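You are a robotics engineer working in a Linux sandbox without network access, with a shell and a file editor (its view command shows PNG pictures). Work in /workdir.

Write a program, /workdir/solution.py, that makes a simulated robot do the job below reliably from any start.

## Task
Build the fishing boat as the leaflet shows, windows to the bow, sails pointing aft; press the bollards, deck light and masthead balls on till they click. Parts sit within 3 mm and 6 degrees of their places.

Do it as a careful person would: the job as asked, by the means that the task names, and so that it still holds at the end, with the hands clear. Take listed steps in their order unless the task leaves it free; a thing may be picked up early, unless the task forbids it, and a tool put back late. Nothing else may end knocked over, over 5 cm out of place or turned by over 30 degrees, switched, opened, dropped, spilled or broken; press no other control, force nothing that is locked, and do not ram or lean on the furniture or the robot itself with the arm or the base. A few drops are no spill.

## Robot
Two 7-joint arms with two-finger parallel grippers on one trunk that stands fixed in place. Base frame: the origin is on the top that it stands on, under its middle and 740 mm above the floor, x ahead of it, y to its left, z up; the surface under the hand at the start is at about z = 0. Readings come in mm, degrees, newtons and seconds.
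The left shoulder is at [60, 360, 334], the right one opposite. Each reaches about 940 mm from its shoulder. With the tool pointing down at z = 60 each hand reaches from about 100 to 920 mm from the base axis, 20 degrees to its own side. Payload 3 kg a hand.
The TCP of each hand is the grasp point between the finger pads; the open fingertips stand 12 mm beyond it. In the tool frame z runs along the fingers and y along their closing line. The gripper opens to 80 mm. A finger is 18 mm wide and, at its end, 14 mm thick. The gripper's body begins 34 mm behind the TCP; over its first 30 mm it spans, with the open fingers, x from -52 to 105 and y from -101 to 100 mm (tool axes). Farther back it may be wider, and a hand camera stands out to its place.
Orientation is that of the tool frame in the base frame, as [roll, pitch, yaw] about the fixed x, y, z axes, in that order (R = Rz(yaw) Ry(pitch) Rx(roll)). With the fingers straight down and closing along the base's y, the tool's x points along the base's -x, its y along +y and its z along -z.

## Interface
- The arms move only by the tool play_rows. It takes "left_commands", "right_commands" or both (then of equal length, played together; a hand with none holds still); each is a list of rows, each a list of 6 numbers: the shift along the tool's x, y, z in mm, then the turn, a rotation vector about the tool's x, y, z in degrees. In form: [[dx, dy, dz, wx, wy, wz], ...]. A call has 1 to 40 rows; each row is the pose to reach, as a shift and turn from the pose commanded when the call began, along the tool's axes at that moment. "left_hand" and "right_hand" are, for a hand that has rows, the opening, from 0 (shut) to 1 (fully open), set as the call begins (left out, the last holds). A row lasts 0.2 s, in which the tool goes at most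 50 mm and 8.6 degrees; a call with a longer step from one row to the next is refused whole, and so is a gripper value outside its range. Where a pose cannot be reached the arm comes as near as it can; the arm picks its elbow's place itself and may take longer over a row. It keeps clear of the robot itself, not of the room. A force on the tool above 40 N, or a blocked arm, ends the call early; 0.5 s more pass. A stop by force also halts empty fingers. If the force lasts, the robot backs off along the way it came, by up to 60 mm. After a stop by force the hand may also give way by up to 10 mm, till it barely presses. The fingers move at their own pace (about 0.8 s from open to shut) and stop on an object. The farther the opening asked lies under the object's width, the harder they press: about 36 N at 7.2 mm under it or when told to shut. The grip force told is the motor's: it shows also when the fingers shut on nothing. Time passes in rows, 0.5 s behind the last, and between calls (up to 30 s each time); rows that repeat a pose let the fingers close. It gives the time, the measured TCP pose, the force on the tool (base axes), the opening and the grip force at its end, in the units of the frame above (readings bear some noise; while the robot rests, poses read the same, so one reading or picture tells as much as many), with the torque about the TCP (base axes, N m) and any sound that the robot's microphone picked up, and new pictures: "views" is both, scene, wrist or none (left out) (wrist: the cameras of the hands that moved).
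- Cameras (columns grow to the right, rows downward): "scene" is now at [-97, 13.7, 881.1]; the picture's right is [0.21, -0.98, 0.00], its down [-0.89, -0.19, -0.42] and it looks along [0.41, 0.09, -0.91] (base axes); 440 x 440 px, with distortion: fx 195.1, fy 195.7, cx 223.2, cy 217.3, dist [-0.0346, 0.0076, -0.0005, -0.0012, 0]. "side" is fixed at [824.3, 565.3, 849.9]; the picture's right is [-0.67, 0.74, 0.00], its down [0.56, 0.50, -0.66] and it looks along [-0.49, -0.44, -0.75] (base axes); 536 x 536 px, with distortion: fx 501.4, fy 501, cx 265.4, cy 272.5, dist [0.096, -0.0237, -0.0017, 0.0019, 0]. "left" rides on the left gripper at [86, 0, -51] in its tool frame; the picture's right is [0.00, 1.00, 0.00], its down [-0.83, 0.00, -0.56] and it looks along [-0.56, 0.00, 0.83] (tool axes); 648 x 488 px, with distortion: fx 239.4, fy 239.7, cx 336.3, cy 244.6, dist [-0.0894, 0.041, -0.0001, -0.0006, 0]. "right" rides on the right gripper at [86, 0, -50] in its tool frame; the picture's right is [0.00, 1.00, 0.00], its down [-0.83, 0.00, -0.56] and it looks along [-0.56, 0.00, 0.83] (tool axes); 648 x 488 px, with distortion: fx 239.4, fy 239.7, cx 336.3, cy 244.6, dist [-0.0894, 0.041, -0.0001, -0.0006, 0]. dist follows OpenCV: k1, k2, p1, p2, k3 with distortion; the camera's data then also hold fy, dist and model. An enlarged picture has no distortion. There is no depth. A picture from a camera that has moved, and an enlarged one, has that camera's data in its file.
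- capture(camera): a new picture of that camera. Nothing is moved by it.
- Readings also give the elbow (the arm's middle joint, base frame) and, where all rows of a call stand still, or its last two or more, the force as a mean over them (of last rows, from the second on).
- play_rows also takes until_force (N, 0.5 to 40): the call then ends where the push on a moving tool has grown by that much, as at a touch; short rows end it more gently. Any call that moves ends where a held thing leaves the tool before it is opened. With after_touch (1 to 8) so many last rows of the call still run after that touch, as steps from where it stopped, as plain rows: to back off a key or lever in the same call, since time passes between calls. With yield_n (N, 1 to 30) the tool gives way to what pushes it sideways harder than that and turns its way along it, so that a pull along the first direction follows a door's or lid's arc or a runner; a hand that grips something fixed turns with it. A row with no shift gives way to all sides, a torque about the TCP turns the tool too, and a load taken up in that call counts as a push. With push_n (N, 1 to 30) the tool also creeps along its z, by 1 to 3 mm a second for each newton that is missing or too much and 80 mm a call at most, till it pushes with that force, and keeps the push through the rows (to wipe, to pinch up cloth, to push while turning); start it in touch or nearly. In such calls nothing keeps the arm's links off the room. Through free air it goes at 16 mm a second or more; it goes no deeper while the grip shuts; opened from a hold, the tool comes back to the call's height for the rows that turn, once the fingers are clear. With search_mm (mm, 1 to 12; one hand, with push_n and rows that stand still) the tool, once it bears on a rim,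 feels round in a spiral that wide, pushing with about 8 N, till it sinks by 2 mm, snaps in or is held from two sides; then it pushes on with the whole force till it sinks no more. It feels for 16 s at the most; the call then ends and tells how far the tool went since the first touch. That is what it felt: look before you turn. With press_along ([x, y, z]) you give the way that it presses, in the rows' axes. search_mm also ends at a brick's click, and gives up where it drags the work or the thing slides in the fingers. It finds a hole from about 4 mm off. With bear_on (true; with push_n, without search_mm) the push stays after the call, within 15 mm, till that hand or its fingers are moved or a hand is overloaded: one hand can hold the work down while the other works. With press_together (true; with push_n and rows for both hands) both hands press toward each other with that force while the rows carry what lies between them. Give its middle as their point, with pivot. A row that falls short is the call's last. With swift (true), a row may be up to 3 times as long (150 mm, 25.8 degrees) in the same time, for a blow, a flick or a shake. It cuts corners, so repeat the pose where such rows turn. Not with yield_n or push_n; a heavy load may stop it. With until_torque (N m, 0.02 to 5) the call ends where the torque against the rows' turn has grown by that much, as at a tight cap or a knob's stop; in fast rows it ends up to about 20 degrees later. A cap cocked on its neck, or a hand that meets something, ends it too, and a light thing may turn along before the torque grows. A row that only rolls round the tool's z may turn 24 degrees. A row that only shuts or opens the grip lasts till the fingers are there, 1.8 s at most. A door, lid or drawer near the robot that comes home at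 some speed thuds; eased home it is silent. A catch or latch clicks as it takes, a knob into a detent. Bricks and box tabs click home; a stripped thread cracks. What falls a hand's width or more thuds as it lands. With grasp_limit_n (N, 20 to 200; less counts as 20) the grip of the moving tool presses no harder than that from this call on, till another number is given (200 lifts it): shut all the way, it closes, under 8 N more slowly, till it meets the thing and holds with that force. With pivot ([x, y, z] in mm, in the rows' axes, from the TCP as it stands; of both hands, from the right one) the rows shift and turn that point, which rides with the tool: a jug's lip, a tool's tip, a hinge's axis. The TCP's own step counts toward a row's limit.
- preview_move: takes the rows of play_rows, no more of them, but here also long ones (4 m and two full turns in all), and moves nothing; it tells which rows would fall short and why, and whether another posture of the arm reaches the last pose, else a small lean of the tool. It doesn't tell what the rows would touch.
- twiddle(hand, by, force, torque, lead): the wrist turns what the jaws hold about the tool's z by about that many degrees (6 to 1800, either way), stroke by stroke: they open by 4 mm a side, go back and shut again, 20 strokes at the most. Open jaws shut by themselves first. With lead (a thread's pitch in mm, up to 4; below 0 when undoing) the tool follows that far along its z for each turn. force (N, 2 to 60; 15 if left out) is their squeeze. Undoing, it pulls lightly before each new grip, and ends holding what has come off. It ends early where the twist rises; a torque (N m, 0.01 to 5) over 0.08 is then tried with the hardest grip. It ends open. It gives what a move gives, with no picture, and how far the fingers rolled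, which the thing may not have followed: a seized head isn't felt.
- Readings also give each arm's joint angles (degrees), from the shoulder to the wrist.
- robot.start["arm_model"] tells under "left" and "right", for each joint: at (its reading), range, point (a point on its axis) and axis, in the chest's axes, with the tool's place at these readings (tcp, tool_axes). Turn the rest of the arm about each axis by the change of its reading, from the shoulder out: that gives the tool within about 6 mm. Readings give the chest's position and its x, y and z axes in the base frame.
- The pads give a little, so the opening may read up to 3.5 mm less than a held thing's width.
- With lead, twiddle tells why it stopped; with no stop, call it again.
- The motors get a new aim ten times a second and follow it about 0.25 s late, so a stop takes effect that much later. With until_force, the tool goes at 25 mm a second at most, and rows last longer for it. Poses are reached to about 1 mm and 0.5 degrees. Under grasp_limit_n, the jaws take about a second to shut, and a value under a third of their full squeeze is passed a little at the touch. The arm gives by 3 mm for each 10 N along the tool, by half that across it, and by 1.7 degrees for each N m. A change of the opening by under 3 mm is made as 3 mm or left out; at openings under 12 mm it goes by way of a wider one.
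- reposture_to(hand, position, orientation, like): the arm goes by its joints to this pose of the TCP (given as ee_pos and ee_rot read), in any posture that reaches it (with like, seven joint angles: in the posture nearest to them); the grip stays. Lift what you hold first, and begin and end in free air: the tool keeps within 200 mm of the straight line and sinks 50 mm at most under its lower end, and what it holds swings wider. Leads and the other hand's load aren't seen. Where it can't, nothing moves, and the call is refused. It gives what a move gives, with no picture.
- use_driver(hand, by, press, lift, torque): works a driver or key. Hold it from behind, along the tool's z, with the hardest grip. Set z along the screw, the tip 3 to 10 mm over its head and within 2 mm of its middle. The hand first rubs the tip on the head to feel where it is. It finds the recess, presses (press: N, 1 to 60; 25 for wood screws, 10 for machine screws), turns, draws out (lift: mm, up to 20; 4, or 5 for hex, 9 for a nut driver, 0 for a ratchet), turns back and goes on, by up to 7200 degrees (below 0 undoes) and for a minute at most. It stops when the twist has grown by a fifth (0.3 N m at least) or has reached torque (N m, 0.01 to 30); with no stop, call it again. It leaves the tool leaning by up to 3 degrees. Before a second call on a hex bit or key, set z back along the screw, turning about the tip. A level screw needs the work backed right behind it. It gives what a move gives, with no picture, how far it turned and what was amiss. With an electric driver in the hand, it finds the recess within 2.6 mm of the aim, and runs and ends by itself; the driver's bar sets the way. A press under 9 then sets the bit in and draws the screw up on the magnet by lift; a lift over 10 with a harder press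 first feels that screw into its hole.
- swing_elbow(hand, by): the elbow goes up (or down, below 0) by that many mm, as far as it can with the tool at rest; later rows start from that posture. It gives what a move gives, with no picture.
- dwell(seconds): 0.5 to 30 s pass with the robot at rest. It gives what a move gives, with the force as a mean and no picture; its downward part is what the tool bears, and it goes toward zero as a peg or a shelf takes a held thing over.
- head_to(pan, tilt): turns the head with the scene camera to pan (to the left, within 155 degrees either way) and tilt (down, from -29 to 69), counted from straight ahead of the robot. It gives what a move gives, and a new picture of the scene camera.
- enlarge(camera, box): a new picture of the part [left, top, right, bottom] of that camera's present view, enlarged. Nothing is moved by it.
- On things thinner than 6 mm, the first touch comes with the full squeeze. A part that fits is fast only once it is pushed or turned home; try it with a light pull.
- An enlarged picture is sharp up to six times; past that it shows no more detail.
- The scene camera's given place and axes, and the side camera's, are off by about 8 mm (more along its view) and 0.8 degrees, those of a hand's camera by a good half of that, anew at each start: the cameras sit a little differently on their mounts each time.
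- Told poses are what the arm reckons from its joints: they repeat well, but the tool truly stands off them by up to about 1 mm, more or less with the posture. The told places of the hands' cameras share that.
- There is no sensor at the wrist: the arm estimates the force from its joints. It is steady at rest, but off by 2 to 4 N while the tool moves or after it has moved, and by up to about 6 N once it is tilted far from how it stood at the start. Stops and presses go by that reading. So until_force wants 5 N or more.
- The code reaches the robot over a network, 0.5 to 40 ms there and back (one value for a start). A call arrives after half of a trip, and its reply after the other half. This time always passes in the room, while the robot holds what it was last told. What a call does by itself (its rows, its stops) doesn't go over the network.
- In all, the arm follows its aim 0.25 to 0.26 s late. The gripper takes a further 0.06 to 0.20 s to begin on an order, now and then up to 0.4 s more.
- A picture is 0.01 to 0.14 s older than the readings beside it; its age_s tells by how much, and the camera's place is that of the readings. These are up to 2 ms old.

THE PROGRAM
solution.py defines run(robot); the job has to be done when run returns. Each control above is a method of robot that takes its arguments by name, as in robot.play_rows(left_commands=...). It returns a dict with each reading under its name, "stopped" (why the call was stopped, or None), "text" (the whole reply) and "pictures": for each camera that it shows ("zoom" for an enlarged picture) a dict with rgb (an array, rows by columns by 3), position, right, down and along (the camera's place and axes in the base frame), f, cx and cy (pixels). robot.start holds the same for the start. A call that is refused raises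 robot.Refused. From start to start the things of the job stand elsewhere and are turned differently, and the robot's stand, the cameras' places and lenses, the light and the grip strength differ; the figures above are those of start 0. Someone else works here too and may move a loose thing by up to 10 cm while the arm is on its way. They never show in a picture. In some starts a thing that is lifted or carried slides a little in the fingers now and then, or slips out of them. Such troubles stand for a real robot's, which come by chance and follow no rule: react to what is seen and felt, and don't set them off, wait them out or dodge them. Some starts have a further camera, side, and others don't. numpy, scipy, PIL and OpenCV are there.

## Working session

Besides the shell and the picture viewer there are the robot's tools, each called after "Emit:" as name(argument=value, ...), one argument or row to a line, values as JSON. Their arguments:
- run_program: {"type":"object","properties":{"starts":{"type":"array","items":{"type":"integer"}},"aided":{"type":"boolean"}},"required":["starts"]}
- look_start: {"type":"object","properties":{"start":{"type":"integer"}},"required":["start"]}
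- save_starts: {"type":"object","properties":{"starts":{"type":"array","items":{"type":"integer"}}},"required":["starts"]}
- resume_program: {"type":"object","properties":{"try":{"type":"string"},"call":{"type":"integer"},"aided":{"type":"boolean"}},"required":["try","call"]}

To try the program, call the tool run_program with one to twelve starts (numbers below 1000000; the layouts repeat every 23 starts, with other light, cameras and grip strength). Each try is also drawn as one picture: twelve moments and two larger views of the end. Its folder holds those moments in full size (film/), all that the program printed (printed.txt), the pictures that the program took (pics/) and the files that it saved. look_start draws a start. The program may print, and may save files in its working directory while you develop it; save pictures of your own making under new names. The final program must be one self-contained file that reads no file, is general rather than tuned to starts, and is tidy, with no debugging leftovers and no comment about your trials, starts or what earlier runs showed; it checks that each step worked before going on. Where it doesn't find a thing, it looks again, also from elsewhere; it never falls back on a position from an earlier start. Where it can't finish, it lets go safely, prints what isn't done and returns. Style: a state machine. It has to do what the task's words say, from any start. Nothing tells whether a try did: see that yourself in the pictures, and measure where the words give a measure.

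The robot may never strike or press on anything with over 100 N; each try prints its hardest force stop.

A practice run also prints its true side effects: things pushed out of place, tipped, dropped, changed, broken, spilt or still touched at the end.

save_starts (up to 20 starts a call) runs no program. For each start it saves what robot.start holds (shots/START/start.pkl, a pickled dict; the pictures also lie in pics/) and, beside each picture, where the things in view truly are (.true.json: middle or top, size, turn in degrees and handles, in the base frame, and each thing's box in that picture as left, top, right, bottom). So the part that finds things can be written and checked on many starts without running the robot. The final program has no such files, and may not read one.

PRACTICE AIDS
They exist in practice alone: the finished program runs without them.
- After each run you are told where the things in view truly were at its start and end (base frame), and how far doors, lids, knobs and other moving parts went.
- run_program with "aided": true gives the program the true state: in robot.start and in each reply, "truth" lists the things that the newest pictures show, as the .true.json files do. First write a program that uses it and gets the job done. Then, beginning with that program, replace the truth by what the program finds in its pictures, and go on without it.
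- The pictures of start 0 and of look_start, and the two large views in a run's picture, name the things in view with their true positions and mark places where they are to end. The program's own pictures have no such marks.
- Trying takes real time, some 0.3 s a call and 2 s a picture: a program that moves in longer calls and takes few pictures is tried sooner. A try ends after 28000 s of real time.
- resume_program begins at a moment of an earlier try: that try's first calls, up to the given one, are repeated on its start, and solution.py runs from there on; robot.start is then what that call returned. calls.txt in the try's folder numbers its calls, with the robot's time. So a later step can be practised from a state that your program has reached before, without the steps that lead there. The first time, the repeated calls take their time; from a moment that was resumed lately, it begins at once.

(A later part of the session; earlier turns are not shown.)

Emit:
run_program(
  starts=[62,19,7,8,11,14],
  aided=true,
)

```text
start 62: the program ran to its end; ended at 105 s after 71 calls; force stops 0; side effects: none; picture: runs/032_start62/film.png
truly, at the start (base frame, mm): boat hull middle [285.0, -10.0, 68.0], turned -90.0 degrees; deckhouse middle [162.0, -125.0, 13.0], turned 55.0 degrees; wheelhouse middle [251.0, -278.0, 16.0], turned 153.0 degrees; cabin roof middle [417.0, -86.0, 8.0], turned 146.0 degrees; red side lamp middle [428.0, 150.0, 9.0], turned -115.0 degrees; green side lamp middle [577.0, 330.0, 9.0], turned 85.0 degrees; smokestack middle [296.0, -417.0, 23.0], turned -30.0 degrees; teal fish load middle [426.0, 46.0, 12.0], turned 162.0 degrees; orange fish load middle [393.0, -356.0, 12.0], turned -139.0 degrees; winch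 drum middle [507.0, -44.0, 11.0], turned -124.0 degrees; mast middle [348.0, 286.0, 82.0], turned -113.0 degrees; orange sail middle [298.0, 346.0, 54.0], turned -113.0 degrees; mast middle [407.0, 424.0, 82.0], turned -113.0 degrees; white sail middle [338.0, 442.0, 48.0], turned -113.0 degrees; mast collar middle [145.0, 10.0, 8.0], turned -126.0 degrees; deck light middle [185.0, -471.0, 8.0], turned 38.0 degrees
truly, at the end (base frame, mm): boat hull middle [285.0, -10.0, 68.0], turned -90.0 degrees; deckhouse middle [162.0, -125.0, 13.0], turned 55.0 degrees; wheelhouse middle [251.0, -278.0, 16.0], turned 153.0 degrees; cabin roof middle [417.0, -86.0, 8.0], turned 146.0 degrees; red side lamp middle [428.0, 150.0, 9.0], turned -115.0 degrees; green side lamp middle [577.0, 330.0, 9.0], turned 85.0 degrees; smokestack middle [296.0, -417.0, 23.0], turned -30.0 degrees; teal fish load middle [426.0, 46.0, 12.0], turned 162.0 degrees; orange fish load middle [393.0, -356.0, 12.0], turned -139.0 degrees; winch drum middle [507.0, -44.0, 11.0], turned -124.0 degrees; mast middle [348.0, 286.0, 82.0], turned -113.0 degrees; orange sail middle [298.0, 346.0, 54.0], turned -113.0 degrees; mast middle [407.0, 424.0, 82.0], turned -113.0 degrees; white sail middle [338.0, 442.0, 48.0], turned -113.0 degrees; mast collar middle [145.0, 10.0, 8.0], turned -126.0 degrees; deck light middle [185.0, -471.0, 8.0], turned 38.0 degrees
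left 19 real 142 | 0

start 19: the program ran to its end; ended at 105 s after 66 calls; force stops 0; side effects: none; picture: runs/032_start19/film.png
truly, at the start (base frame, mm): boat hull middle [285.0, -11.0, 68.0], turned -90.0 degrees; deckhouse middle [143.0, 10.0, 13.0], turned 59.0 degrees; wheelhouse middle [218.0, -324.0, 16.0], turned -24.0 degrees; cabin roof middle [341.0, -454.0, 8.0], turned -81.0 degrees; red side lamp middle [305.0, 451.0, 9.0], turned 92.0 degrees; green side lamp middle [571.0, 376.0, 9.0], turned 127.0 degrees; smokestack middle [460.0, -133.0, 23.0], turned -24.0 degrees; teal fish load middle [524.0, -416.0, 12.0], turned 36.0 degrees; orange fish load middle [379.0, -271.0, 12.0], turned -17.0 degrees; winch drum middle [389.0, -338.0, 11.0], turned 111.0 degrees; mast middle [485.0, 270.0, 82.0], turned -81.0 degrees; orange sail middle [410.0, 295.0, 54.0], turned -81.0 degrees; mast middle [462.0, 418.0, 82.0], turned -81.0 degrees; white sail middle [394.0, 398.0, 48.0], turned -81.0 degrees; deck light middle [278.0, -235.0, 8.0], turned 64.0 degrees; bollard middle [387.0, -80.0, 9.0], turned -175.0 degrees
truly, at the end (base frame, mm): boat hull middle [285.0, -11.0, 68.0], turned -90.0 degrees; deckhouse middle [143.0, 10.0, 13.0], turned 59.0 degrees; wheelhouse middle [218.0, -324.0, 16.0], turned -24.0 degrees; cabin roof middle [341.0, -454.0, 8.0], turned -81.0 degrees; red side lamp middle [305.0, 451.0, 9.0], turned 92.0 degrees; green side lamp middle [571.0, 376.0, 9.0], turned 127.0 degrees; smokestack middle [460.0, -133.0, 23.0], turned -24.0 degrees; teal fish load middle [524.0, -416.0, 12.0], turned 36.0 degrees; orange fish load middle [379.0, -271.0, 12.0], turned -17.0 degrees; winch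 drum middle [389.0, -338.0, 11.0], turned 111.0 degrees; mast middle [485.0, 270.0, 82.0], turned -81.0 degrees; orange sail middle [410.0, 295.0, 54.0], turned -81.0 degrees; mast middle [462.0, 418.0, 82.0], turned -81.0 degrees; white sail middle [394.0, 398.0, 48.0], turned -81.0 degrees; mast collar middle [294.0, 212.0, 8.0], turned 176.0 degrees; deck light middle [278.0, -235.0, 8.0], turned 64.0 degrees
left 19 real 142 | 0

start 7: the program ran to its end; ended at 98 s after 67 calls; force stops 0; side effects: none; picture: runs/032_start7/film.png
truly, at the start (base frame, mm): boat hull middle [285.0, 40.0, 68.0], turned -90.0 degrees; deckhouse middle [150.0, -214.0, 13.0], turned 20.0 degrees; wheelhouse middle [97.0, -18.0, 16.0], turned 168.0 degrees; cabin roof middle [283.0, -199.0, 8.0], turned 127.0 degrees; red side lamp middle [172.0, 104.0, 9.0], turned 11.0 degrees; green side lamp middle [156.0, 272.0, 9.0], turned -146.0 degrees; smokestack middle [379.0, -442.0, 23.0], turned -139.0 degrees; teal fish load middle [463.0, -261.0, 12.0], turned -27.0 degrees; orange fish load middle [345.0, -301.0, 12.0], turned 32.0 degrees; winch drum middle [287.0, -291.0, 11.0], turned -14.0 degrees; mast middle [316.0, 334.0, 82.0], turned -104.0 degrees; orange sail middle [257.0, 386.0, 54.0], turned -104.0 degrees; mast middle [352.0, 480.0, 82.0], turned -104.0 degrees; white sail middle [282.0, 487.0, 48.0], turned -104.0 degrees; mast collar middle [534.0, 451.0, 8.0], turned 110.0 degrees; deck light middle [412.0, -13.0, 8.0], turned 101.0 degrees
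truly, at the end (base frame, mm): boat hull middle [285.0, 40.0, 68.0], turned -90.0 degrees; deckhouse middle [150.0, -214.0, 13.0], turned 20.0 degrees; wheelhouse middle [97.0, -18.0, 16.0], turned 168.0 degrees; cabin roof middle [283.0, -199.0, 8.0], turned 127.0 degrees; red side lamp middle [172.0, 104.0, 9.0], turned 11.0 degrees; green side lamp middle [156.0, 272.0, 9.0], turned -146.0 degrees; smokestack middle [379.0, -442.0, 23.0], turned -139.0 degrees; teal fish load middle [463.0, -261.0, 12.0], turned -27.0 degrees; orange fish load middle [345.0, -301.0, 12.0], turned 32.0 degrees; winch drum middle [287.0, -291.0, 11.0], turned -14.0 degrees; mast middle [316.0, 334.0, 82.0], turned -104.0 degrees; orange sail middle [257.0, 386.0, 54.0], turned -104.0 degrees; mast middle [352.0, 480.0, 82.0], turned -104.0 degrees; white sail middle [282.0, 487.0, 48.0], turned -104.0 degrees; mast collar middle [534.0, 451.0, 8.0], turned 110.0 degrees; deck light middle [412.0, -13.0, 8.0], turned 101.0 degrees
left 19 real 147 | 0

start 8: the program ran to its end; ended at 100 s after 64 calls; force stops 0; side effects: none; picture: runs/032_start8/film.png
truly, at the start (base frame, mm): boat hull middle [274.0, 70.0, 68.0], turned -87.0 degrees; deckhouse middle [309.0, -411.0, 13.0], turned 129.0 degrees; wheelhouse middle [72.0, -192.0, 16.0], turned 157.0 degrees; cabin roof middle [477.0, -67.0, 8.0], turned -123.0 degrees; red side lamp middle [498.0, 372.0, 9.0], turned 109.0 degrees; green side lamp middle [284.0, 375.0, 9.0], turned -95.0 degrees; smokestack middle [449.0, -243.0, 23.0], turned -73.0 degrees; teal fish load middle [165.0, 25.0, 12.0], turned 133.0 degrees; orange fish load middle [476.0, 117.0, 12.0], turned 156.0 degrees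; winch drum middle [311.0, -288.0, 11.0], turned -143.0 degrees; mast middle [415.0, 360.0, 82.0], turned -90.0 degrees; orange sail middle [345.0, 396.0, 54.0], turned -90.0 degrees; mast middle [415.0, 510.0, 82.0], turned -90.0 degrees; white sail middle [345.0, 500.0, 48.0], turned -90.0 degrees; deck light middle [468.0, -328.0, 8.0], turned 87.0 degrees; bollard middle [377.0, 86.0, 9.0], turned -150.0 degrees
truly, at the end (base frame, mm): boat hull middle [274.0, 70.0, 68.0], turned -87.0 degrees; deckhouse middle [309.0, -411.0, 13.0], turned 129.0 degrees; wheelhouse middle [72.0, -192.0, 16.0], turned 157.0 degrees; cabin roof middle [477.0, -67.0, 8.0], turned -123.0 degrees; red side lamp middle [498.0, 372.0, 9.0], turned 109.0 degrees; green side lamp middle [284.0, 375.0, 9.0], turned -95.0 degrees; smokestack middle [449.0, -243.0, 23.0], turned -73.0 degrees; teal fish load middle [165.0, 25.0, 12.0], turned 133.0 degrees; orange fish load middle [476.0, 117.0, 12.0], turned 156.0 degrees; winch drum middle [311.0, -288.0, 11.0], turned -143.0 degrees; mast middle [415.0, 360.0, 82.0], turned -90.0 degrees; orange sail middle [345.0, 396.0, 54.0], turned -90.0 degrees; mast middle [415.0, 510.0, 82.0], turned -90.0 degrees; white sail middle [345.0, 500.0, 48.0], turned -90.0 degrees; mast collar middle [77.0, 488.0, 8.0], turned 151.0 degrees; deck light middle [468.0, -328.0, 8.0], turned 87.0 degrees
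left 19 real 144 | 0

start 11: the program ran to its end; ended at 103 s after 68 calls; force stops 0; side effects: none; picture: runs/032_start11/film.png
truly, at the start (base frame, mm): boat hull middle [258.0, 48.0, 68.0], turned -89.0 degrees; deckhouse middle [443.0, -336.0, 13.0], turned -78.0 degrees; wheelhouse middle [249.0, -294.0, 16.0], turned -93.0 degrees; cabin roof middle [521.0, -177.0, 8.0], turned 100.0 degrees; red side lamp middle [390.0, 169.0, 9.0], turned -25.0 degrees; green side lamp middle [391.0, 92.0, 9.0], turned 151.0 degrees; smokestack middle [412.0, -151.0, 23.0], turned -150.0 degrees; teal fish load middle [390.0, -63.0, 12.0], turned 108.0 degrees; orange fish load middle [355.0, -172.0, 12.0], turned 10.0 degrees; winch drum middle [155.0, -72.0, 11.0], turned 137.0 degrees; mast middle [338.0, 399.0, 82.0], turned -87.0 degrees; orange sail middle [266.0, 431.0, 54.0], turned -87.0 degrees; mast middle [330.0, 549.0, 82.0], turned -87.0 degrees; white sail middle [260.0, 535.0, 48.0], turned -87.0 degrees; mast collar middle [498.0, 440.0, 8.0], turned 72.0 degrees; deck light middle [298.0, -392.0, 8.0], turned -27.0 degrees
truly, at the end (base frame, mm): boat hull middle [258.0, 48.0, 68.0], turned -89.0 degrees; deckhouse middle [443.0, -336.0, 13.0], turned -78.0 degrees; wheelhouse middle [249.0, -294.0, 16.0], turned -93.0 degrees; cabin roof middle [521.0, -177.0, 8.0], turned 100.0 degrees; red side lamp middle [390.0, 169.0, 9.0], turned -25.0 degrees; green side lamp middle [391.0, 92.0, 9.0], turned 151.0 degrees; smokestack middle [412.0, -151.0, 23.0], turned -150.0 degrees; teal fish load middle [390.0, -63.0, 12.0], turned 108.0 degrees; orange fish load middle [355.0, -172.0, 12.0], turned 10.0 degrees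; winch drum middle [155.0, -72.0, 11.0], turned 137.0 degrees; mast middle [338.0, 399.0, 82.0], turned -87.0 degrees; orange sail middle [266.0, 431.0, 54.0], turned -87.0 degrees; mast middle [330.0, 549.0, 82.0], turned -87.0 degrees; white sail middle [260.0, 535.0, 48.0], turned -87.0 degrees; mast collar middle [498.0, 440.0, 8.0], turned 72.0 degrees; deck light middle [298.0, -392.0, 8.0], turned -27.0 degrees
left 19 real 142 | 0

start 14: the program ran to its end; ended at 105 s after 68 calls; force stops 0; side effects: none; picture: runs/032_start14/film.png
truly, at the start (base frame, mm): boat hull middle [278.0, 78.0, 68.0], turned 91.0 degrees; deckhouse middle [142.0, -100.0, 13.0], turned 151.0 degrees; wheelhouse middle [143.0, -235.0, 16.0], turned 135.0 degrees; cabin roof middle [108.0, 106.0, 8.0], turned 20.0 degrees; red side lamp middle [385.0, 103.0, 9.0], turned -5.0 degrees; green side lamp middle [472.0, 308.0, 9.0], turned -137.0 degrees; smokestack middle [385.0, -42.0, 23.0], turned 3.0 degrees; teal fish load middle [299.0, -388.0, 12.0], turned 144.0 degrees; orange fish load middle [354.0, -160.0, 12.0], turned -59.0 degrees; winch drum middle [470.0, -132.0, 11.0], turned -129.0 degrees; mast middle [363.0, 346.0, 82.0], turned -68.0 degrees; orange sail middle [285.0, 353.0, 54.0], turned -68.0 degrees; mast middle [307.0, 485.0, 82.0], turned -68.0 degrees; white sail middle [246.0, 449.0, 48.0], turned -68.0 degrees; mast collar middle [117.0, 225.0, 8.0], turned -17.0 degrees; deck light middle [401.0, 28.0, 8.0], turned 89.0 degrees
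truly, at the end (base frame, mm): boat hull middle [278.0, 78.0, 68.0], turned 91.0 degrees; deckhouse middle [142.0, -100.0, 13.0], turned 151.0 degrees; wheelhouse middle [143.0, -235.0, 16.0], turned 135.0 degrees; cabin roof middle [108.0, 106.0, 8.0], turned 20.0 degrees; red side lamp middle [385.0, 103.0, 9.0], turned -5.0 degrees; green side lamp middle [472.0, 308.0, 9.0], turned -137.0 degrees; smokestack middle [385.0, -42.0, 23.0], turned 3.0 degrees; teal fish load middle [299.0, -388.0, 12.0], turned 144.0 degrees; orange fish load middle [354.0, -160.0, 12.0], turned -59.0 degrees; winch drum middle [470.0, -132.0, 11.0], turned -129.0 degrees; mast middle [363.0, 346.0, 82.0], turned -68.0 degrees; orange sail middle [285.0, 353.0, 54.0], turned -68.0 degrees; mast middle [307.0, 485.0, 82.0], turned -68.0 degrees; white sail middle [246.0, 449.0, 48.0], turned -68.0 degrees; mast collar middle [117.0, 225.0, 8.0], turned -17.0 degrees; deck light middle [401.0, 28.0, 8.0], turned 89.0 degrees
left 19 real 148 | 0
```

```bash
cd /workdir && cat > dev/k7.py <<'E'
# per test view: the hull fitted (on the table) less the calibration's hull; and a joint fit of the correction to all views
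exec(open('/workdir/dev/ev.py').read())
for run in runs(*A):
    L=looks(run); V={'left':[],'right':[]}; H0=None
    for e in L:
        if e['state']=='test':
            b,h,v=stage(e); H0=b.world.hull.pose; v.screens=b.world.screens([b.world.hull]); V[h.name].append(v)
    for h in b.hands.values():
        vs=V[h.name]; out=[]
        for v in vs:
            p=search(v,HULL.shape,[H0],grid(span(14,2),span(14,2),[0.])); p,s=refine([v],HULL.shape,p,ON_TABLE,(4,3,2,2)); out.append('%.1f,%.1f/%.2f'%(*(p-H0)[:2,3],s))
        sp=np.array([6,6,6,1,1,1,10,10,0.7,0.1,0.1,3]); x0=np.r_[six_of(h.correction),np.zeros(6)]
        x,s=fit([(v,HULL.shape) for v in vs],lambda x:[inverse(v.told@nudge(x))@H0@nudge(x[6:]) for v in vs],sp,(8,6,5,4,3,2,2),x0)
        _print(run,h.name[0],' '.join(out),'| cal',x0[:6].round(2).tolist(),'joint',x[:6].round(2).tolist(),x[6:9].round(1).tolist(),'%.2f'%s)
E
python3 dev/k7.py 32 | tr -d ' ' | sed 's/\([0-9]\/0\.[0-9][0-9]\)/\1 /g'
```

```text
32_11r-0.0,-0.0/0.71 -2.6,-0.4/0.70 0.2,-0.1/0.81 2.6,-0.5/0.66 0.0,0.0/0.72 -0.7,0.1/0.73 |cal[1.33,-5.29,5.25,0.55,-0.53,-0.06]joint[0.75,-5.32,4.68,0.39,-0.31,-0.28][0.0,0.1,0.1]0.70
32_11l0.1,-0.4/0.68 -2.9,-0.4/0.64 0.2,-0.6/0.71 2.8,-2.2/0.67 0.1,-0.3/0.79 3.0,0.1/0.70 |cal[3.97,0.37,-3.22,-0.24,0.31,-0.62]joint[3.97,0.19,-3.42,-0.39,0.3,-0.43][0.4,0.2,-0.0]0.68
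32_14r0.2,-0.5/0.75 -1.4,0.0/0.71 0.5,-0.1/0.82 2.2,0.1/0.76 0.0,-0.2/0.80 1.5,0.3/0.69 |cal[6.04,1.69,1.38,-0.08,-0.14,-0.24]joint[6.26,1.58,1.45,-0.09,-0.14,-0.11][-0.2,-0.2,0.0]0.76
32_14l-0.3,-0.5/0.79 -2.5,-0.1/0.67 0.2,-0.4/0.81 2.3,-0.7/0.72 -0.2,-0.2/0.81 2.7,3.1/0.66 |cal[6.26,5.01,15.12,0.4,0.47,-0.44]joint[6.25,4.91,15.12,0.3,0.53,-0.17][-0.4,-0.0,0.1]0.75
32_19r0.2,0.1/0.71 -1.1,-0.2/0.68 0.2,-0.2/0.81 -1.4,0.5/0.70 0.4,0.4/0.74 -0.6,-0.4/0.69 |cal[-0.2,-1.14,7.23,0.35,-0.11,0.47]joint[-0.62,-1.19,7.18,0.26,0.06,0.17][-0.1,0.3,0.1]0.69
32_19l0.9,-0.3/0.58 -1.3,-1.8/0.62 0.7,-1.0/0.71 3.0,-1.4/0.61 0.8,-0.4/0.65 -0.9,-1.0/0.65 |cal[6.77,1.54,8.95,0.66,0.19,0.42]joint[5.05,0.71,9.04,0.35,0.75,0.06][0.7,0.9,0.1]0.63
32_62r0.4,0.0/0.70 -2.7,-0.5/0.68 -1.7,-0.2/0.52 3.0,0.1/0.65 -0.0,0.1/0.67 -1.4,0.1/0.70 |cal[-0.17,0.01,-4.72,-0.32,0.2,-0.13]joint[-1.25,-0.94,-4.97,-0.69,0.58,-0.31][-0.1,0.2,0.0]0.64
32_62l0.4,-0.4/0.64 -2.9,-1.3/0.65 0.6,-0.9/0.63 5.1,-2.0/0.63 0.3,-0.1/0.63 -0.8,0.3/0.67 |cal[0.24,3.0,2.38,-0.25,0.29,-0.55]joint[-0.21,3.22,2.19,-0.37,0.49,-0.35][0.5,0.4,-0.0]0.64
32_7r0.1,0.0/0.68 -2.8,-0.5/0.71 0.5,-0.2/0.78 2.7,-0.8/0.65 0.1,0.2/0.76 -0.9,0.1/0.70 |cal[-2.19,3.22,-3.85,0.29,0.14,-0.12]joint[-2.36,2.93,-4.57,0.03,0.27,-0.28][-0.0,0.3,-0.0]0.72
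32_7l0.3,0.3/0.72 -0.9,-0.5/0.67 0.6,0.4/0.75 -1.6,-0.9/0.69 0.5,0.7/0.82 -0.3,0.6/0.76 |cal[5.35,-1.07,5.1,-0.5,0.25,-0.13]joint[5.05,-1.02,4.87,-0.58,0.39,-0.08][-0.5,0.6,0.1]0.72
32_8r-0.2,-0.2/0.75 -2.2,-0.3/0.71 0.2,-0.1/0.79 2.3,0.3/0.66 -0.1,0.0/0.74 -0.4,-0.3/0.67 |cal[2.91,1.95,7.01,0.27,0.0,0.05]joint[3.35,1.82,7.04,0.21,-0.1,0.19][0.1,-0.1,0.1]0.75
32_8l-0.5,0.3/0.78 -2.2,-0.3/0.71 -0.3,0.6/0.78 2.2,0.6/0.63 -0.4,0.3/0.82 0.0,0.4/0.75 |cal[2.25,1.96,-4.11,-0.15,-0.15,0.17]joint[1.81,2.03,-4.45,-0.14,0.01,0.03][-0.5,-0.5,0.0]0.76
```

```bash
cd /workdir && cat > dev/k8.py <<'E'
exec(open('/workdir/dev/ev.py').read())
import copy
def calviews(run,name):
    hv,fv=[],[]
    for e in looks(run):
        if e['state']=='calibrate' and e['by']==name and 'scan' not in e['caller']:
            b,h,v=stage(e); (hv if 'wide' in e['caller'] else fv).append(v)
    return b,h,hv[-3:],fv[-3:]
if __name__=='__main__':
    b,h,hv,fv=calviews(A[0],A[1]); H=calibrate(h,b.world.hull.pose,hv,fv); ims=[]
    for v in hv:
        v.pose=v.told@h.correction; p,s=refine([v],HULL.shape,H,(5,5,5,1,1,2)); _print(six_of(inverse(H)@p).round(2).tolist(),round(s,2),round(refine([v],HULL.shape,H,np.zeros(6),(2,))[1],2))
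        ims.append(crop(v,HULL.shape,[H],520,grow=.55))
    sheet(ims,3)
E
python3 dev/k8.py 32_62 right
```

```text
[0.31, -0.36, -0.32, -0.35, -0.16, 0.04] 0.63 0.68
[0.12, -0.98, -0.07, -0.38, -0.13, 0.32] 0.68 0.74
[-0.21, -0.42, 0.47, -0.37, 0.08, -0.06] 0.66 0.66
```

View /workdir/v/a.png

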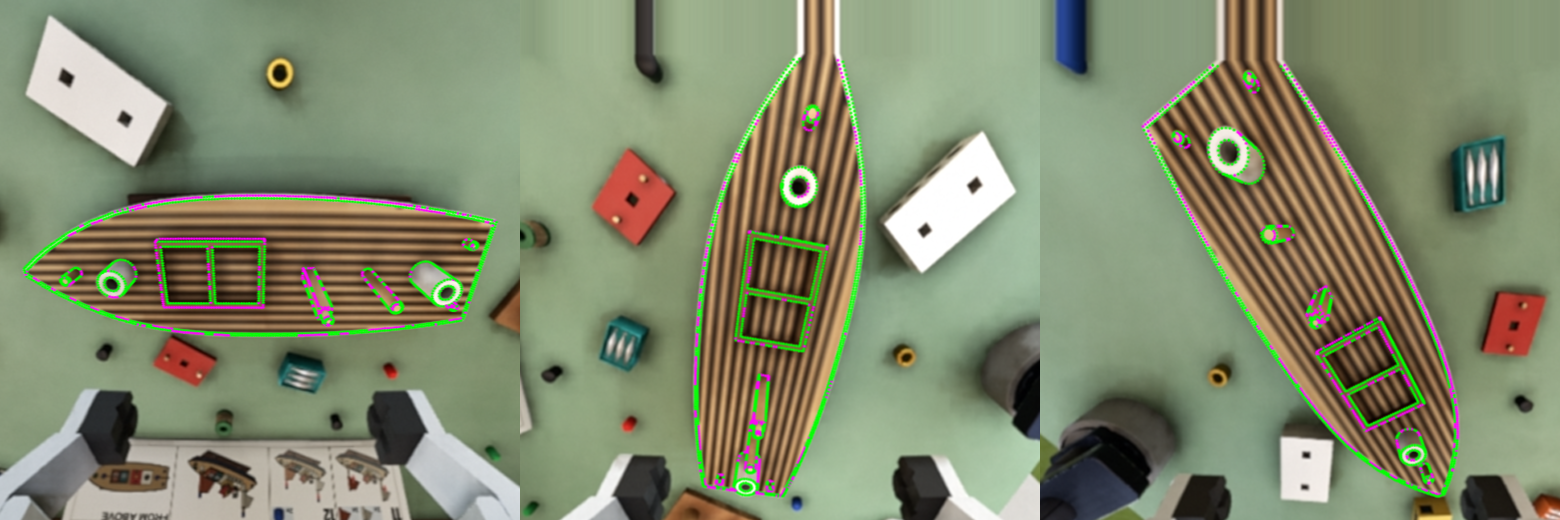

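```bash
cd /workdir && cat > dev/k9.py <<'E'
exec(open('/workdir/dev/ev.py').read())
ims=[]
for e in looks(A[0]):
    if e['state']=='test' and e['by']==A[1]:
        b,h,v=stage(e); H0=b.world.hull.pose; v.screens=b.world.screens([b.world.hull]); best=None
        for dx,dy in grid(span(3,3),span(6,3)):
            x,s=fit([(v,HULL.shape)],lambda x:[inverse(v.pose@nudge(x))@shifted(H0,[dx,dy,0])],[4,4,4,1,1,1],(6,5,4,3,2,2))
            if best is None or s>best[0]: best=(s,six_of(inverse(v.pose)@shifted(v.pose@nudge(x),[-dx,-dy,0])))
        _print(e['call'],np.round(e['hands'][h.name]['q']).astype(int).tolist(),round(best[0],2),best[1].round(2).tolist()); ims.append(crop(v,HULL.shape,[H0],600,grow=.4))
sheet(ims[2:4],2)
E
python3 dev/k9.py 32_62 right; python3 - <<'E'
exec(open('/workdir/dev/ev.py').read())
for n in (105,143,178,195,206,302,313,529,583,668): e=at('31_62',n); _print(n,e['by'],np.round(e['hands'][e['by']]['q']).astype(int).tolist(),end='; ')
E
```

```text
61 [43, -6, 16, 154, -1, 31, 59] 0.67 [-0.11, 0.22, 0.16, 0.23, 0.02, -0.02]
63 [66, -25, -4, 141, 7, 66, 80] 0.71 [1.57, -2.47, 0.43, -0.09, -0.37, 0.2]
65 [64, -6, -8, 154, 1, 30, -44] 0.7 [0.68, 1.31, 0.27, 0.38, -0.28, 0.03]
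67 [43, -38, 2, 152, 3, 64, -57] 0.68 [0.82, -1.81, -0.36, -0.2, -0.33, 0.18]
69 [67, -4, -10, 151, -1, 35, -182] 0.64 [-0.46, 0.41, 0.46, 0.13, 0.2, 0.03]
71 [66, -4, -8, 121, 0, 65, -182] 0.73 [-0.42, 0.18, 0.15, 0.09, 0.3, -0.05]
105 right [63, 21, 1, 123, -1, 36, -160]; 143 right [69, 19, 0, 127, 0, 34, 84]; 178 right [48, -6, 5, 161, 1, 25, -37]; 195 right [42, 22, 5, 127, -4, 31, -112]; 206 right [50, -3, 6, 157, 1, 26, -35]; 302 right [35, 12, 3, 147, -1, 21, -108]; 313 right [53, -2, 7, 146, 0, 36, -30]; 529 right [48, -1, 10, 144, 0, 38, -122]; 583 right [49, -29, -2, 164, -1, 45, -176]; 668 right [50, -34, 0, 154, 0, 60, -40]; 
```

View /workdir/v/a.png

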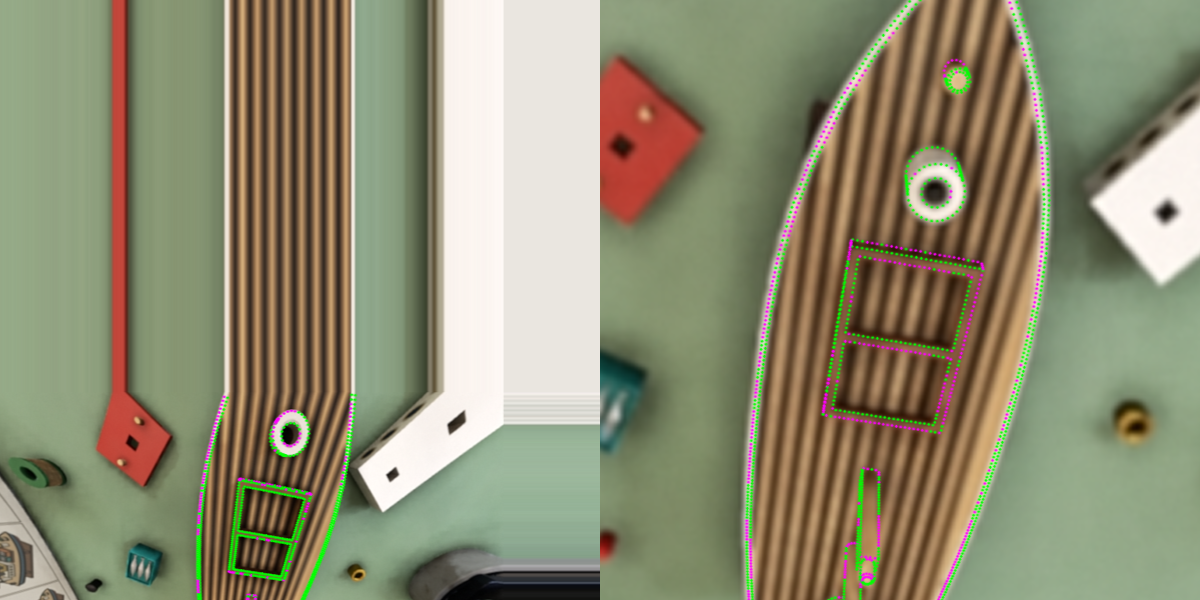

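```bash
cd /workdir && sed -n '/^class Shape/,/def surface/p' src/b_shapes.py; sed -n '/def forget_moved/,/def rests/p' src/i_scout.py; cat src/head.py
```

```text
class Shape:
    """Convex solids, each a stack of rings, and closed lines (marks) drawn on them.

    Cameras look for the edges of the solids and for the marks; `plain` solids only hide things and take up room.
    """

    def __init__(self, solids=(), marks=(), plain=(), step=1.0, grain=2.5):
        self.solids = [*solids, *plain]
        self.grain = grain
        self.corners = np.concatenate([rings.reshape(-1, 3) for rings in self.solids])
        self.low, self.high = self.corners.min(0), self.corners.max(0)
        self.middle, self.radius = (self.low + self.high) / 2, np.linalg.norm(self.high - self.low) / 2
        self.planes = []
        edges = [self._add_solid(rings) for rings in self.solids][:len(solids)]
        edges += [(line, np.roll(line, -1, 0), 0 * line, 0 * line) for line in marks]
        if edges:
            start, end, face_a, face_b = (np.concatenate(column) for column in zip(*edges))
            count = np.maximum(1, np.round(np.linalg.norm(end - start, axis=1) / step)).astype(int)
            edge = np.repeat(np.arange(len(start)), count)
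            along = np.concatenate([(np.arange(n) + 0.5) / n for n in count])
            self.points = start[edge] + along[:, None] * (end - start)[edge]
            self.tangents = unit(end - start)[edge]
            self.face_a, self.face_b = face_a[edge], face_b[edge]
            self.crease = np.sum(self.face_a * self.face_b, 1) < math.cos(math.radians(40))

    def _add_solid(self, rings):
        """Notes the solid's bounding planes; returns its edges, with the normals of the two faces at each."""
        ahead = np.roll(rings, -1, 1)
        middle = rings.mean((0, 1))
        sides = unit(np.cross(ahead[1:] - rings[:-1], rings[1:] - ahead[:-1]))
        sides *= np.sign(np.sum(sides * (rings[1:] - middle), -1, keepdims=True))
        cap = unit(np.cross(rings[0] - rings[0].mean(0), ahead[0] - rings[0].mean(0)).sum(0))
        cap = np.tile(cap * np.sign(cap @ (rings[-1, 0] - rings[0, 0])), (1, rings.shape[1], 1))
        normals = np.concatenate([sides.reshape(-1, 3), -cap[0, :1], cap[0, :1]])
        corners = rings.reshape(-1, 3)
        radius = np.linalg.norm(corners - middle, axis=1).max()
        self.planes.append((normals, (corners @ normals.T).max(0), middle, radius))
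        faces = np.concatenate([-cap, sides, cap])
        pairs = ((rings, rings[:-1]), (ahead, rings[1:]), (faces[:-1], np.roll(sides, 1, 1)), (faces[1:], sides))
        return [np.concatenate([a.reshape(-1, 3), b.reshape(-1, 3)]) for a, b in pairs]

    def outline(self, eye):
        """Indices of the edge points that are a rim or a crease from this eye (in the shape's axes)."""
        rays = eye - self.points
        a, b = np.sum(rays * self.face_a, 1), np.sum(rays * self.face_b, 1)
        return np.flatnonzero((a * b < 0) | (self.crease & (a >= 0) & (b >= 0)))

    def hides(self, eye, points, margin=-0.15):
        """Which points lie behind or inside the shape, grown by the margin."""
        hidden = np.zeros(len(points), bool)
        rays = eye - points
        directions = unit(rays)
        for normals, offsets, middle, radius in self.planes:
            along = directions @ (eye - middle)
            near = np.flatnonzero((np.sum((eye - middle) ** 2) - along ** 2 < (radius + abs(margin)) ** 2) & ~hidden)
            if len(near):
                rate = rays[near] @ normals.T
                rate[np.abs(rate) < 1e-9] = 1e-9
                reach = (offsets + margin - points[near] @ normals.T) / rate
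                enters = np.where(rate < 0, reach, 0).max(1).clip(0)
                hidden[near] = enters < np.where(rate > 0, reach, 1).min(1)
        return hidden

    def surface(self, spacing):
    def forget_moved(self, view, hand):
        """Forgets the place of a loose part where the picture shows the bare table instead."""
        for part in self.loose(hand):
            if part.pose is not None and np.linalg.norm(part.pose[:3, 3] - view.eye) < 450:
                points = carry(part.pose, (part.shape.corners + part.shape.middle) / 2)
                shown = view.shows(points, self.world.screens([part]), 3)
                if shown.mean() > 0.7 and view.sample(view.mask("table"), points[shown]).mean() > 0.8:
                    part.local = None

    def patches(self, view, foreign, floor, counts):
        """A halved picture's patches of a part's size, of the floor's points that count: (point, radius)."""
        where = np.argwhere(foreign)
        points = view.ground(2.0 * where[:, ::-1], floor + SPOT_HEIGHT * bool(floor))
        rays = points - view.eye
        asked = np.linalg.norm(rays[:, :2], axis=1) < -1.6 * rays[:, 2]
        asked[asked] = counts(points[asked])
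        asked[asked] = view.shows(points[asked], self.world.screens(), 3.5)
        foreign[tuple(where.T)] = asked
        labels, count = ndimage.label(ndimage.binary_dilation(foreign))
        found = []
        for label in range(1, count + 1):
            pixels = 2.0 * np.argwhere(foreign & (labels == label))[:, ::-1]
            points = view.ground(pixels, floor + SPOT_HEIGHT)
            point = (points.min(0) + points.max(0)) / 2
            pixel = 2 * (point - view.eye) @ view.pose[:3, 2] / view.focal[0]
            breadth = pixel + 4 * np.sqrt(abs(np.linalg.eigvalsh(np.cov(points[:, :2].T, bias=True))[0]))
            radius = np.linalg.norm(points - point, axis=1).max()
            if len(points) * pixel ** 2 > 45 and breadth > 7 and radius < 95 and view.within(pixels, 6).all():
                found.append((point, radius))
        return sorted(found, key=lambda spot: -spot[1])

    def spots(self, view):
        """What may be a part: on the table, anything unknown; on the boat and the rack, a lost part's colour."""
        world = self.world
        found = self.patches(view, ~view.mask("table")[::2, ::2], 0.0, lambda points: world.on_table(points, 8))
        for step, (thing, floor) in itertools.product(self.missing(), ((world.hull, DECK), (world.rack, RACK_TOP))):
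            coloured = ndimage.binary_opening(view.mask(step.kind.colours[0]), np.ones((4, 4)))[::2, ::2]
            found += self.patches(view, coloured, floor, lambda points, under=thing: screened(
                4000 * UP, points - (SPOT_HEIGHT + 4) * UP, [(under.shape, under.pose)], -2))
        return found

    def rests(self, kind):
"""Builds the toy fishing boat with two arms.

Every part is a small solid model. The hand cameras find the parts by colour, and measure them by fitting the
models' edges to the pictures. A planner picks hand, grip and postures that keep clear of everything seen. A state
machine (Builder) takes the parts in the leaflet's order and checks each one before it goes on.
Units: mm, degrees, newtons. Poses are 4x4 matrices in the robot's base frame.
"""

import contextlib
import enum
import functools
import itertools
import math
from collections import Counter
from dataclasses import dataclass

import cv2
import numpy as np
from scipy import ndimage
from scipy.optimize import least_squares
from scipy.spatial.transform import Rotation
```

```bash
cd /workdir && cp -r src bak/src_14pre && grep -n "def tool_pose" -A6 src/*.py && grep -n "def raised" -A8 src/a_geometry.py && python3 - <<'E'
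import sys; sys.path.insert(0,'dev'); from ed import *
import inspect; print(inspect.getsource(sub))
E
```

```text
src/e_arm.py:77:def tool_pose(xyz, yaw, tilt=0.0):
src/e_arm.py-78-    """The tool with its fingers down, turned about the vertical; a positive tilt lifts its camera."""
src/e_arm.py-79-    return frame(xyz, yaw) @ frame(rotation=FINGERS_DOWN @ spin([0, tilt, 0]))
src/e_arm.py-80-
src/e_arm.py-81-
src/e_arm.py-82-class Arm:
src/e_arm.py-83-    """Forward and inverse kinematics of one arm; joint angles in degrees, one posture to a row."""
47:def raised(poses, heights, lean=0.0):
48-    """The poses moved up; with a lean, they also draw back against the way that their z points."""
49-    out = poses.copy()
50-    out[..., :3, 3] += np.asarray(heights)[..., None] * (UP - lean * poses[..., :3, 2] * [1, 1, 0])
51-    return out
52-
53-
54-def inverse(pose):
55-    return frame(-pose[:3, 3] @ pose[:3, :3], rotation=pose[:3, :3].T)
def sub(f,old,new):
    path=_p(f); s=open(path).read(); assert s.count(old)==1,(path,old[:60],s.count(old)); open(path,'w').write(s.replace(old,new))
```

```bash
cd /workdir && python3 - <<'E'
import sys; sys.path.insert(0,'dev'); from ed import *
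import ed; print(ed._p('d_kit'))
E
cat dev/ed.py | head -5
```

```text
/workdir/src/d_kit
import os
def _p(f): return f if os.path.exists(f) else '/workdir/src/'+f
def sub(f,old,new):
    path=_p(f); s=open(path).read(); assert s.count(old)==1,(path,old[:60],s.count(old)); open(path,'w').write(s.replace(old,new))
def between(f,a,b,new):
```

```bash
cd /workdir && python3 - <<'E'
import sys; sys.path.insert(0,'dev'); from ed import *
sub('d_kit.py','''@dataclass(eq=False)
class Kind:
''','''@dataclass
class Side:
    """Where the pads can bear on a part."""

    axes: np.ndarray        # y runs across the part
    width: float
    length: float           # along x; 0 if it is round
    heights: tuple          # the range along z in which the pads find a hold
    holds: tuple            # the heights at which to grip it, the best first
    bite: float = 4.5       # how much of that range the pads have to cover


@dataclass(eq=False)
class Kind:
''')
sub('d_kit.py','''    corner: tuple = ()              # (x, z) of a corner by which it can be gripped against its round, edge to edge
''','''    edgewise: tuple = ()            # further sides, to take it by when it lies flat
''')
between('d_kit.py','''        """Where the pads can bear: (axes with''','''    @functools.cached_property
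    def rests''','''        (width, length), height = (*self.widths, 0)[:2], self.shape.high[2]
        sides = [*(Side(frame(yaw=skew), width, length, self.grippable, self.holds) for skew in self.skews),
                 Side(frame(yaw=90), length, width, self.grippable, self.holds),
                 Side(frame(height / 2 * UP, rotation=spin(ON_STARBOARD)), height, 0, (-2.5, 2.5), (2.5,))]
        return tuple(side for side in sides if 0 < side.width <= 72)

''')
between('d_kit.py','''    return Kind(Shape([lathe([(8, 0), (8, height)]), web]''','''

def fish_load''','''    x, z = head
    by_head = Side(frame([(8 + x) / 2, 0, 0], 90), 8 - x, 0, (z - 5, z + 5), (z,), bite=10)
    return Kind(Shape([lathe([(8, 0), (8, height)]), web], [circle(6.3, height)]), (colour,), 360, (16,), holds,
                (0, height), (0, 22, -22), ways=(ON_PORT, ON_STARBOARD, ON_LEECH), edgewise=(by_head,))
''')
sub('g_plan.py','''    found = {}
    for turn, side, flip in itertools.product(likenesses(part.kind), part.kind.sides, (0, 180)):
        x, y, z = (part.pose @ turn @ side[0])[:3, 1]''','''    found, sides = {}, part.kind.sides + part.kind.edgewise * (part.parent is None)
    for turn, side, flip in itertools.product(likenesses(part.kind), sides, (0, 180)):
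        x, y, z = (part.pose @ turn @ side.axes)[:3, 1]''')
sub('g_plan.py','    axes, width, length, heights = side\n','    axes, width, length, heights = side.axes, side.width, side.length, side.heights\n')
sub('g_plan.py','flaw = np.maximum(4.5 - np.maximum','flaw = np.maximum(side.bite - np.maximum')
sub('g_plan.py','np.clip(kind.holds[0], *heights)','np.clip(side.holds[0], *heights)')
sub('g_plan.py','grid(TILTS, part.kind.holds, span(0.3 * side[2] - 4, 8), [0], [0], [0]))','grid(TILTS, side.holds, span(0.3 * side.length - 4, 8), [0], [0], [0]))')
sub('g_plan.py','length, (low, high) = side[2:]','length, (low, high) = side.length, side.heights')
E
sed -n '/def sides/,/def rests/p;/^def sail/,/^def fish/p' src/d_kit.py
cat > dev/k10.py <<'E'
exec(open('/workdir/dev/ev.py').read())
out={}
for run in runs(*A):
    try: C=calls_of.__wrapped__(run)
    except Exception: continue
    W=World(C[0][3])
    for n,name,k,r in C[1:]:
        if name!='play_rows' or not isinstance(r,dict) or 'until_force' not in k: continue
        h='left' if 'left_commands' in k else 'right'; p=r[h+'_ee_pos']
        if np.hypot(p[0]-60,abs(p[1])-360)>165 or p[2]>32: continue
        a=next(a for a in W.arms if a.name==h); S=a.opened(r[h+'_grip_width']); S=S[(S['jaw']!=0)&(S['radius']==3)]; c=a.centres(np.array(r[h+'_joint angles']),S)[0]
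        x,y=c[:,0]-60,np.abs(c[:,1])-360; g=np.hypot(x,y); i=g.argmin()
        if g[i]<114: out[run,round(g[i])]=f"{run} r{g[i]:.0f} z{c[i,2]:.0f} a{abs(np.degrees(np.arctan2(y,x))[i]):.0f}{' MEET'*('would meet' in r['text'])}"
_print('; '.join(out.values()))
E
python3 dev/k10.py 27 28 29 30 31
```

```text
    def sides(self):
        (width, length), height = (*self.widths, 0)[:2], self.shape.high[2]
        sides = [*(Side(frame(yaw=skew), width, length, self.grippable, self.holds) for skew in self.skews),
                 Side(frame(yaw=90), length, width, self.grippable, self.holds),
                 Side(frame(height / 2 * UP, rotation=spin(ON_STARBOARD)), height, 0, (-2.5, 2.5), (2.5,))]
        return tuple(side for side in sides if 0 < side.width <= 72)

    def rests(self):
def sail(colour, height, foot, head, holds):
    web = plate([(-7, 6), (-foot, 7), head, (-7, height - 2)], -1.5, 1.5)
    x, z = head
    by_head = Side(frame([(8 + x) / 2, 0, 0], 90), 8 - x, 0, (z - 5, z + 5), (z,), bite=10)
    return Kind(Shape([lathe([(8, 0), (8, height)]), web], [circle(6.3, height)]), (colour,), 360, (16,), holds,
                (0, height), (0, 22, -22), ways=(ON_PORT, ON_STARBOARD, ON_LEECH), edgewise=(by_head,))


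def fish_load(colour):
29_4 r103 z14 a4; 29_6 r113 z14 a10; 29_8 r107 z15 a73; 29_9 r102 z22 a21; 31_49 r103 z16 a13; 31_53 r112 z11 a50; 31_61 r109 z10 a47
```

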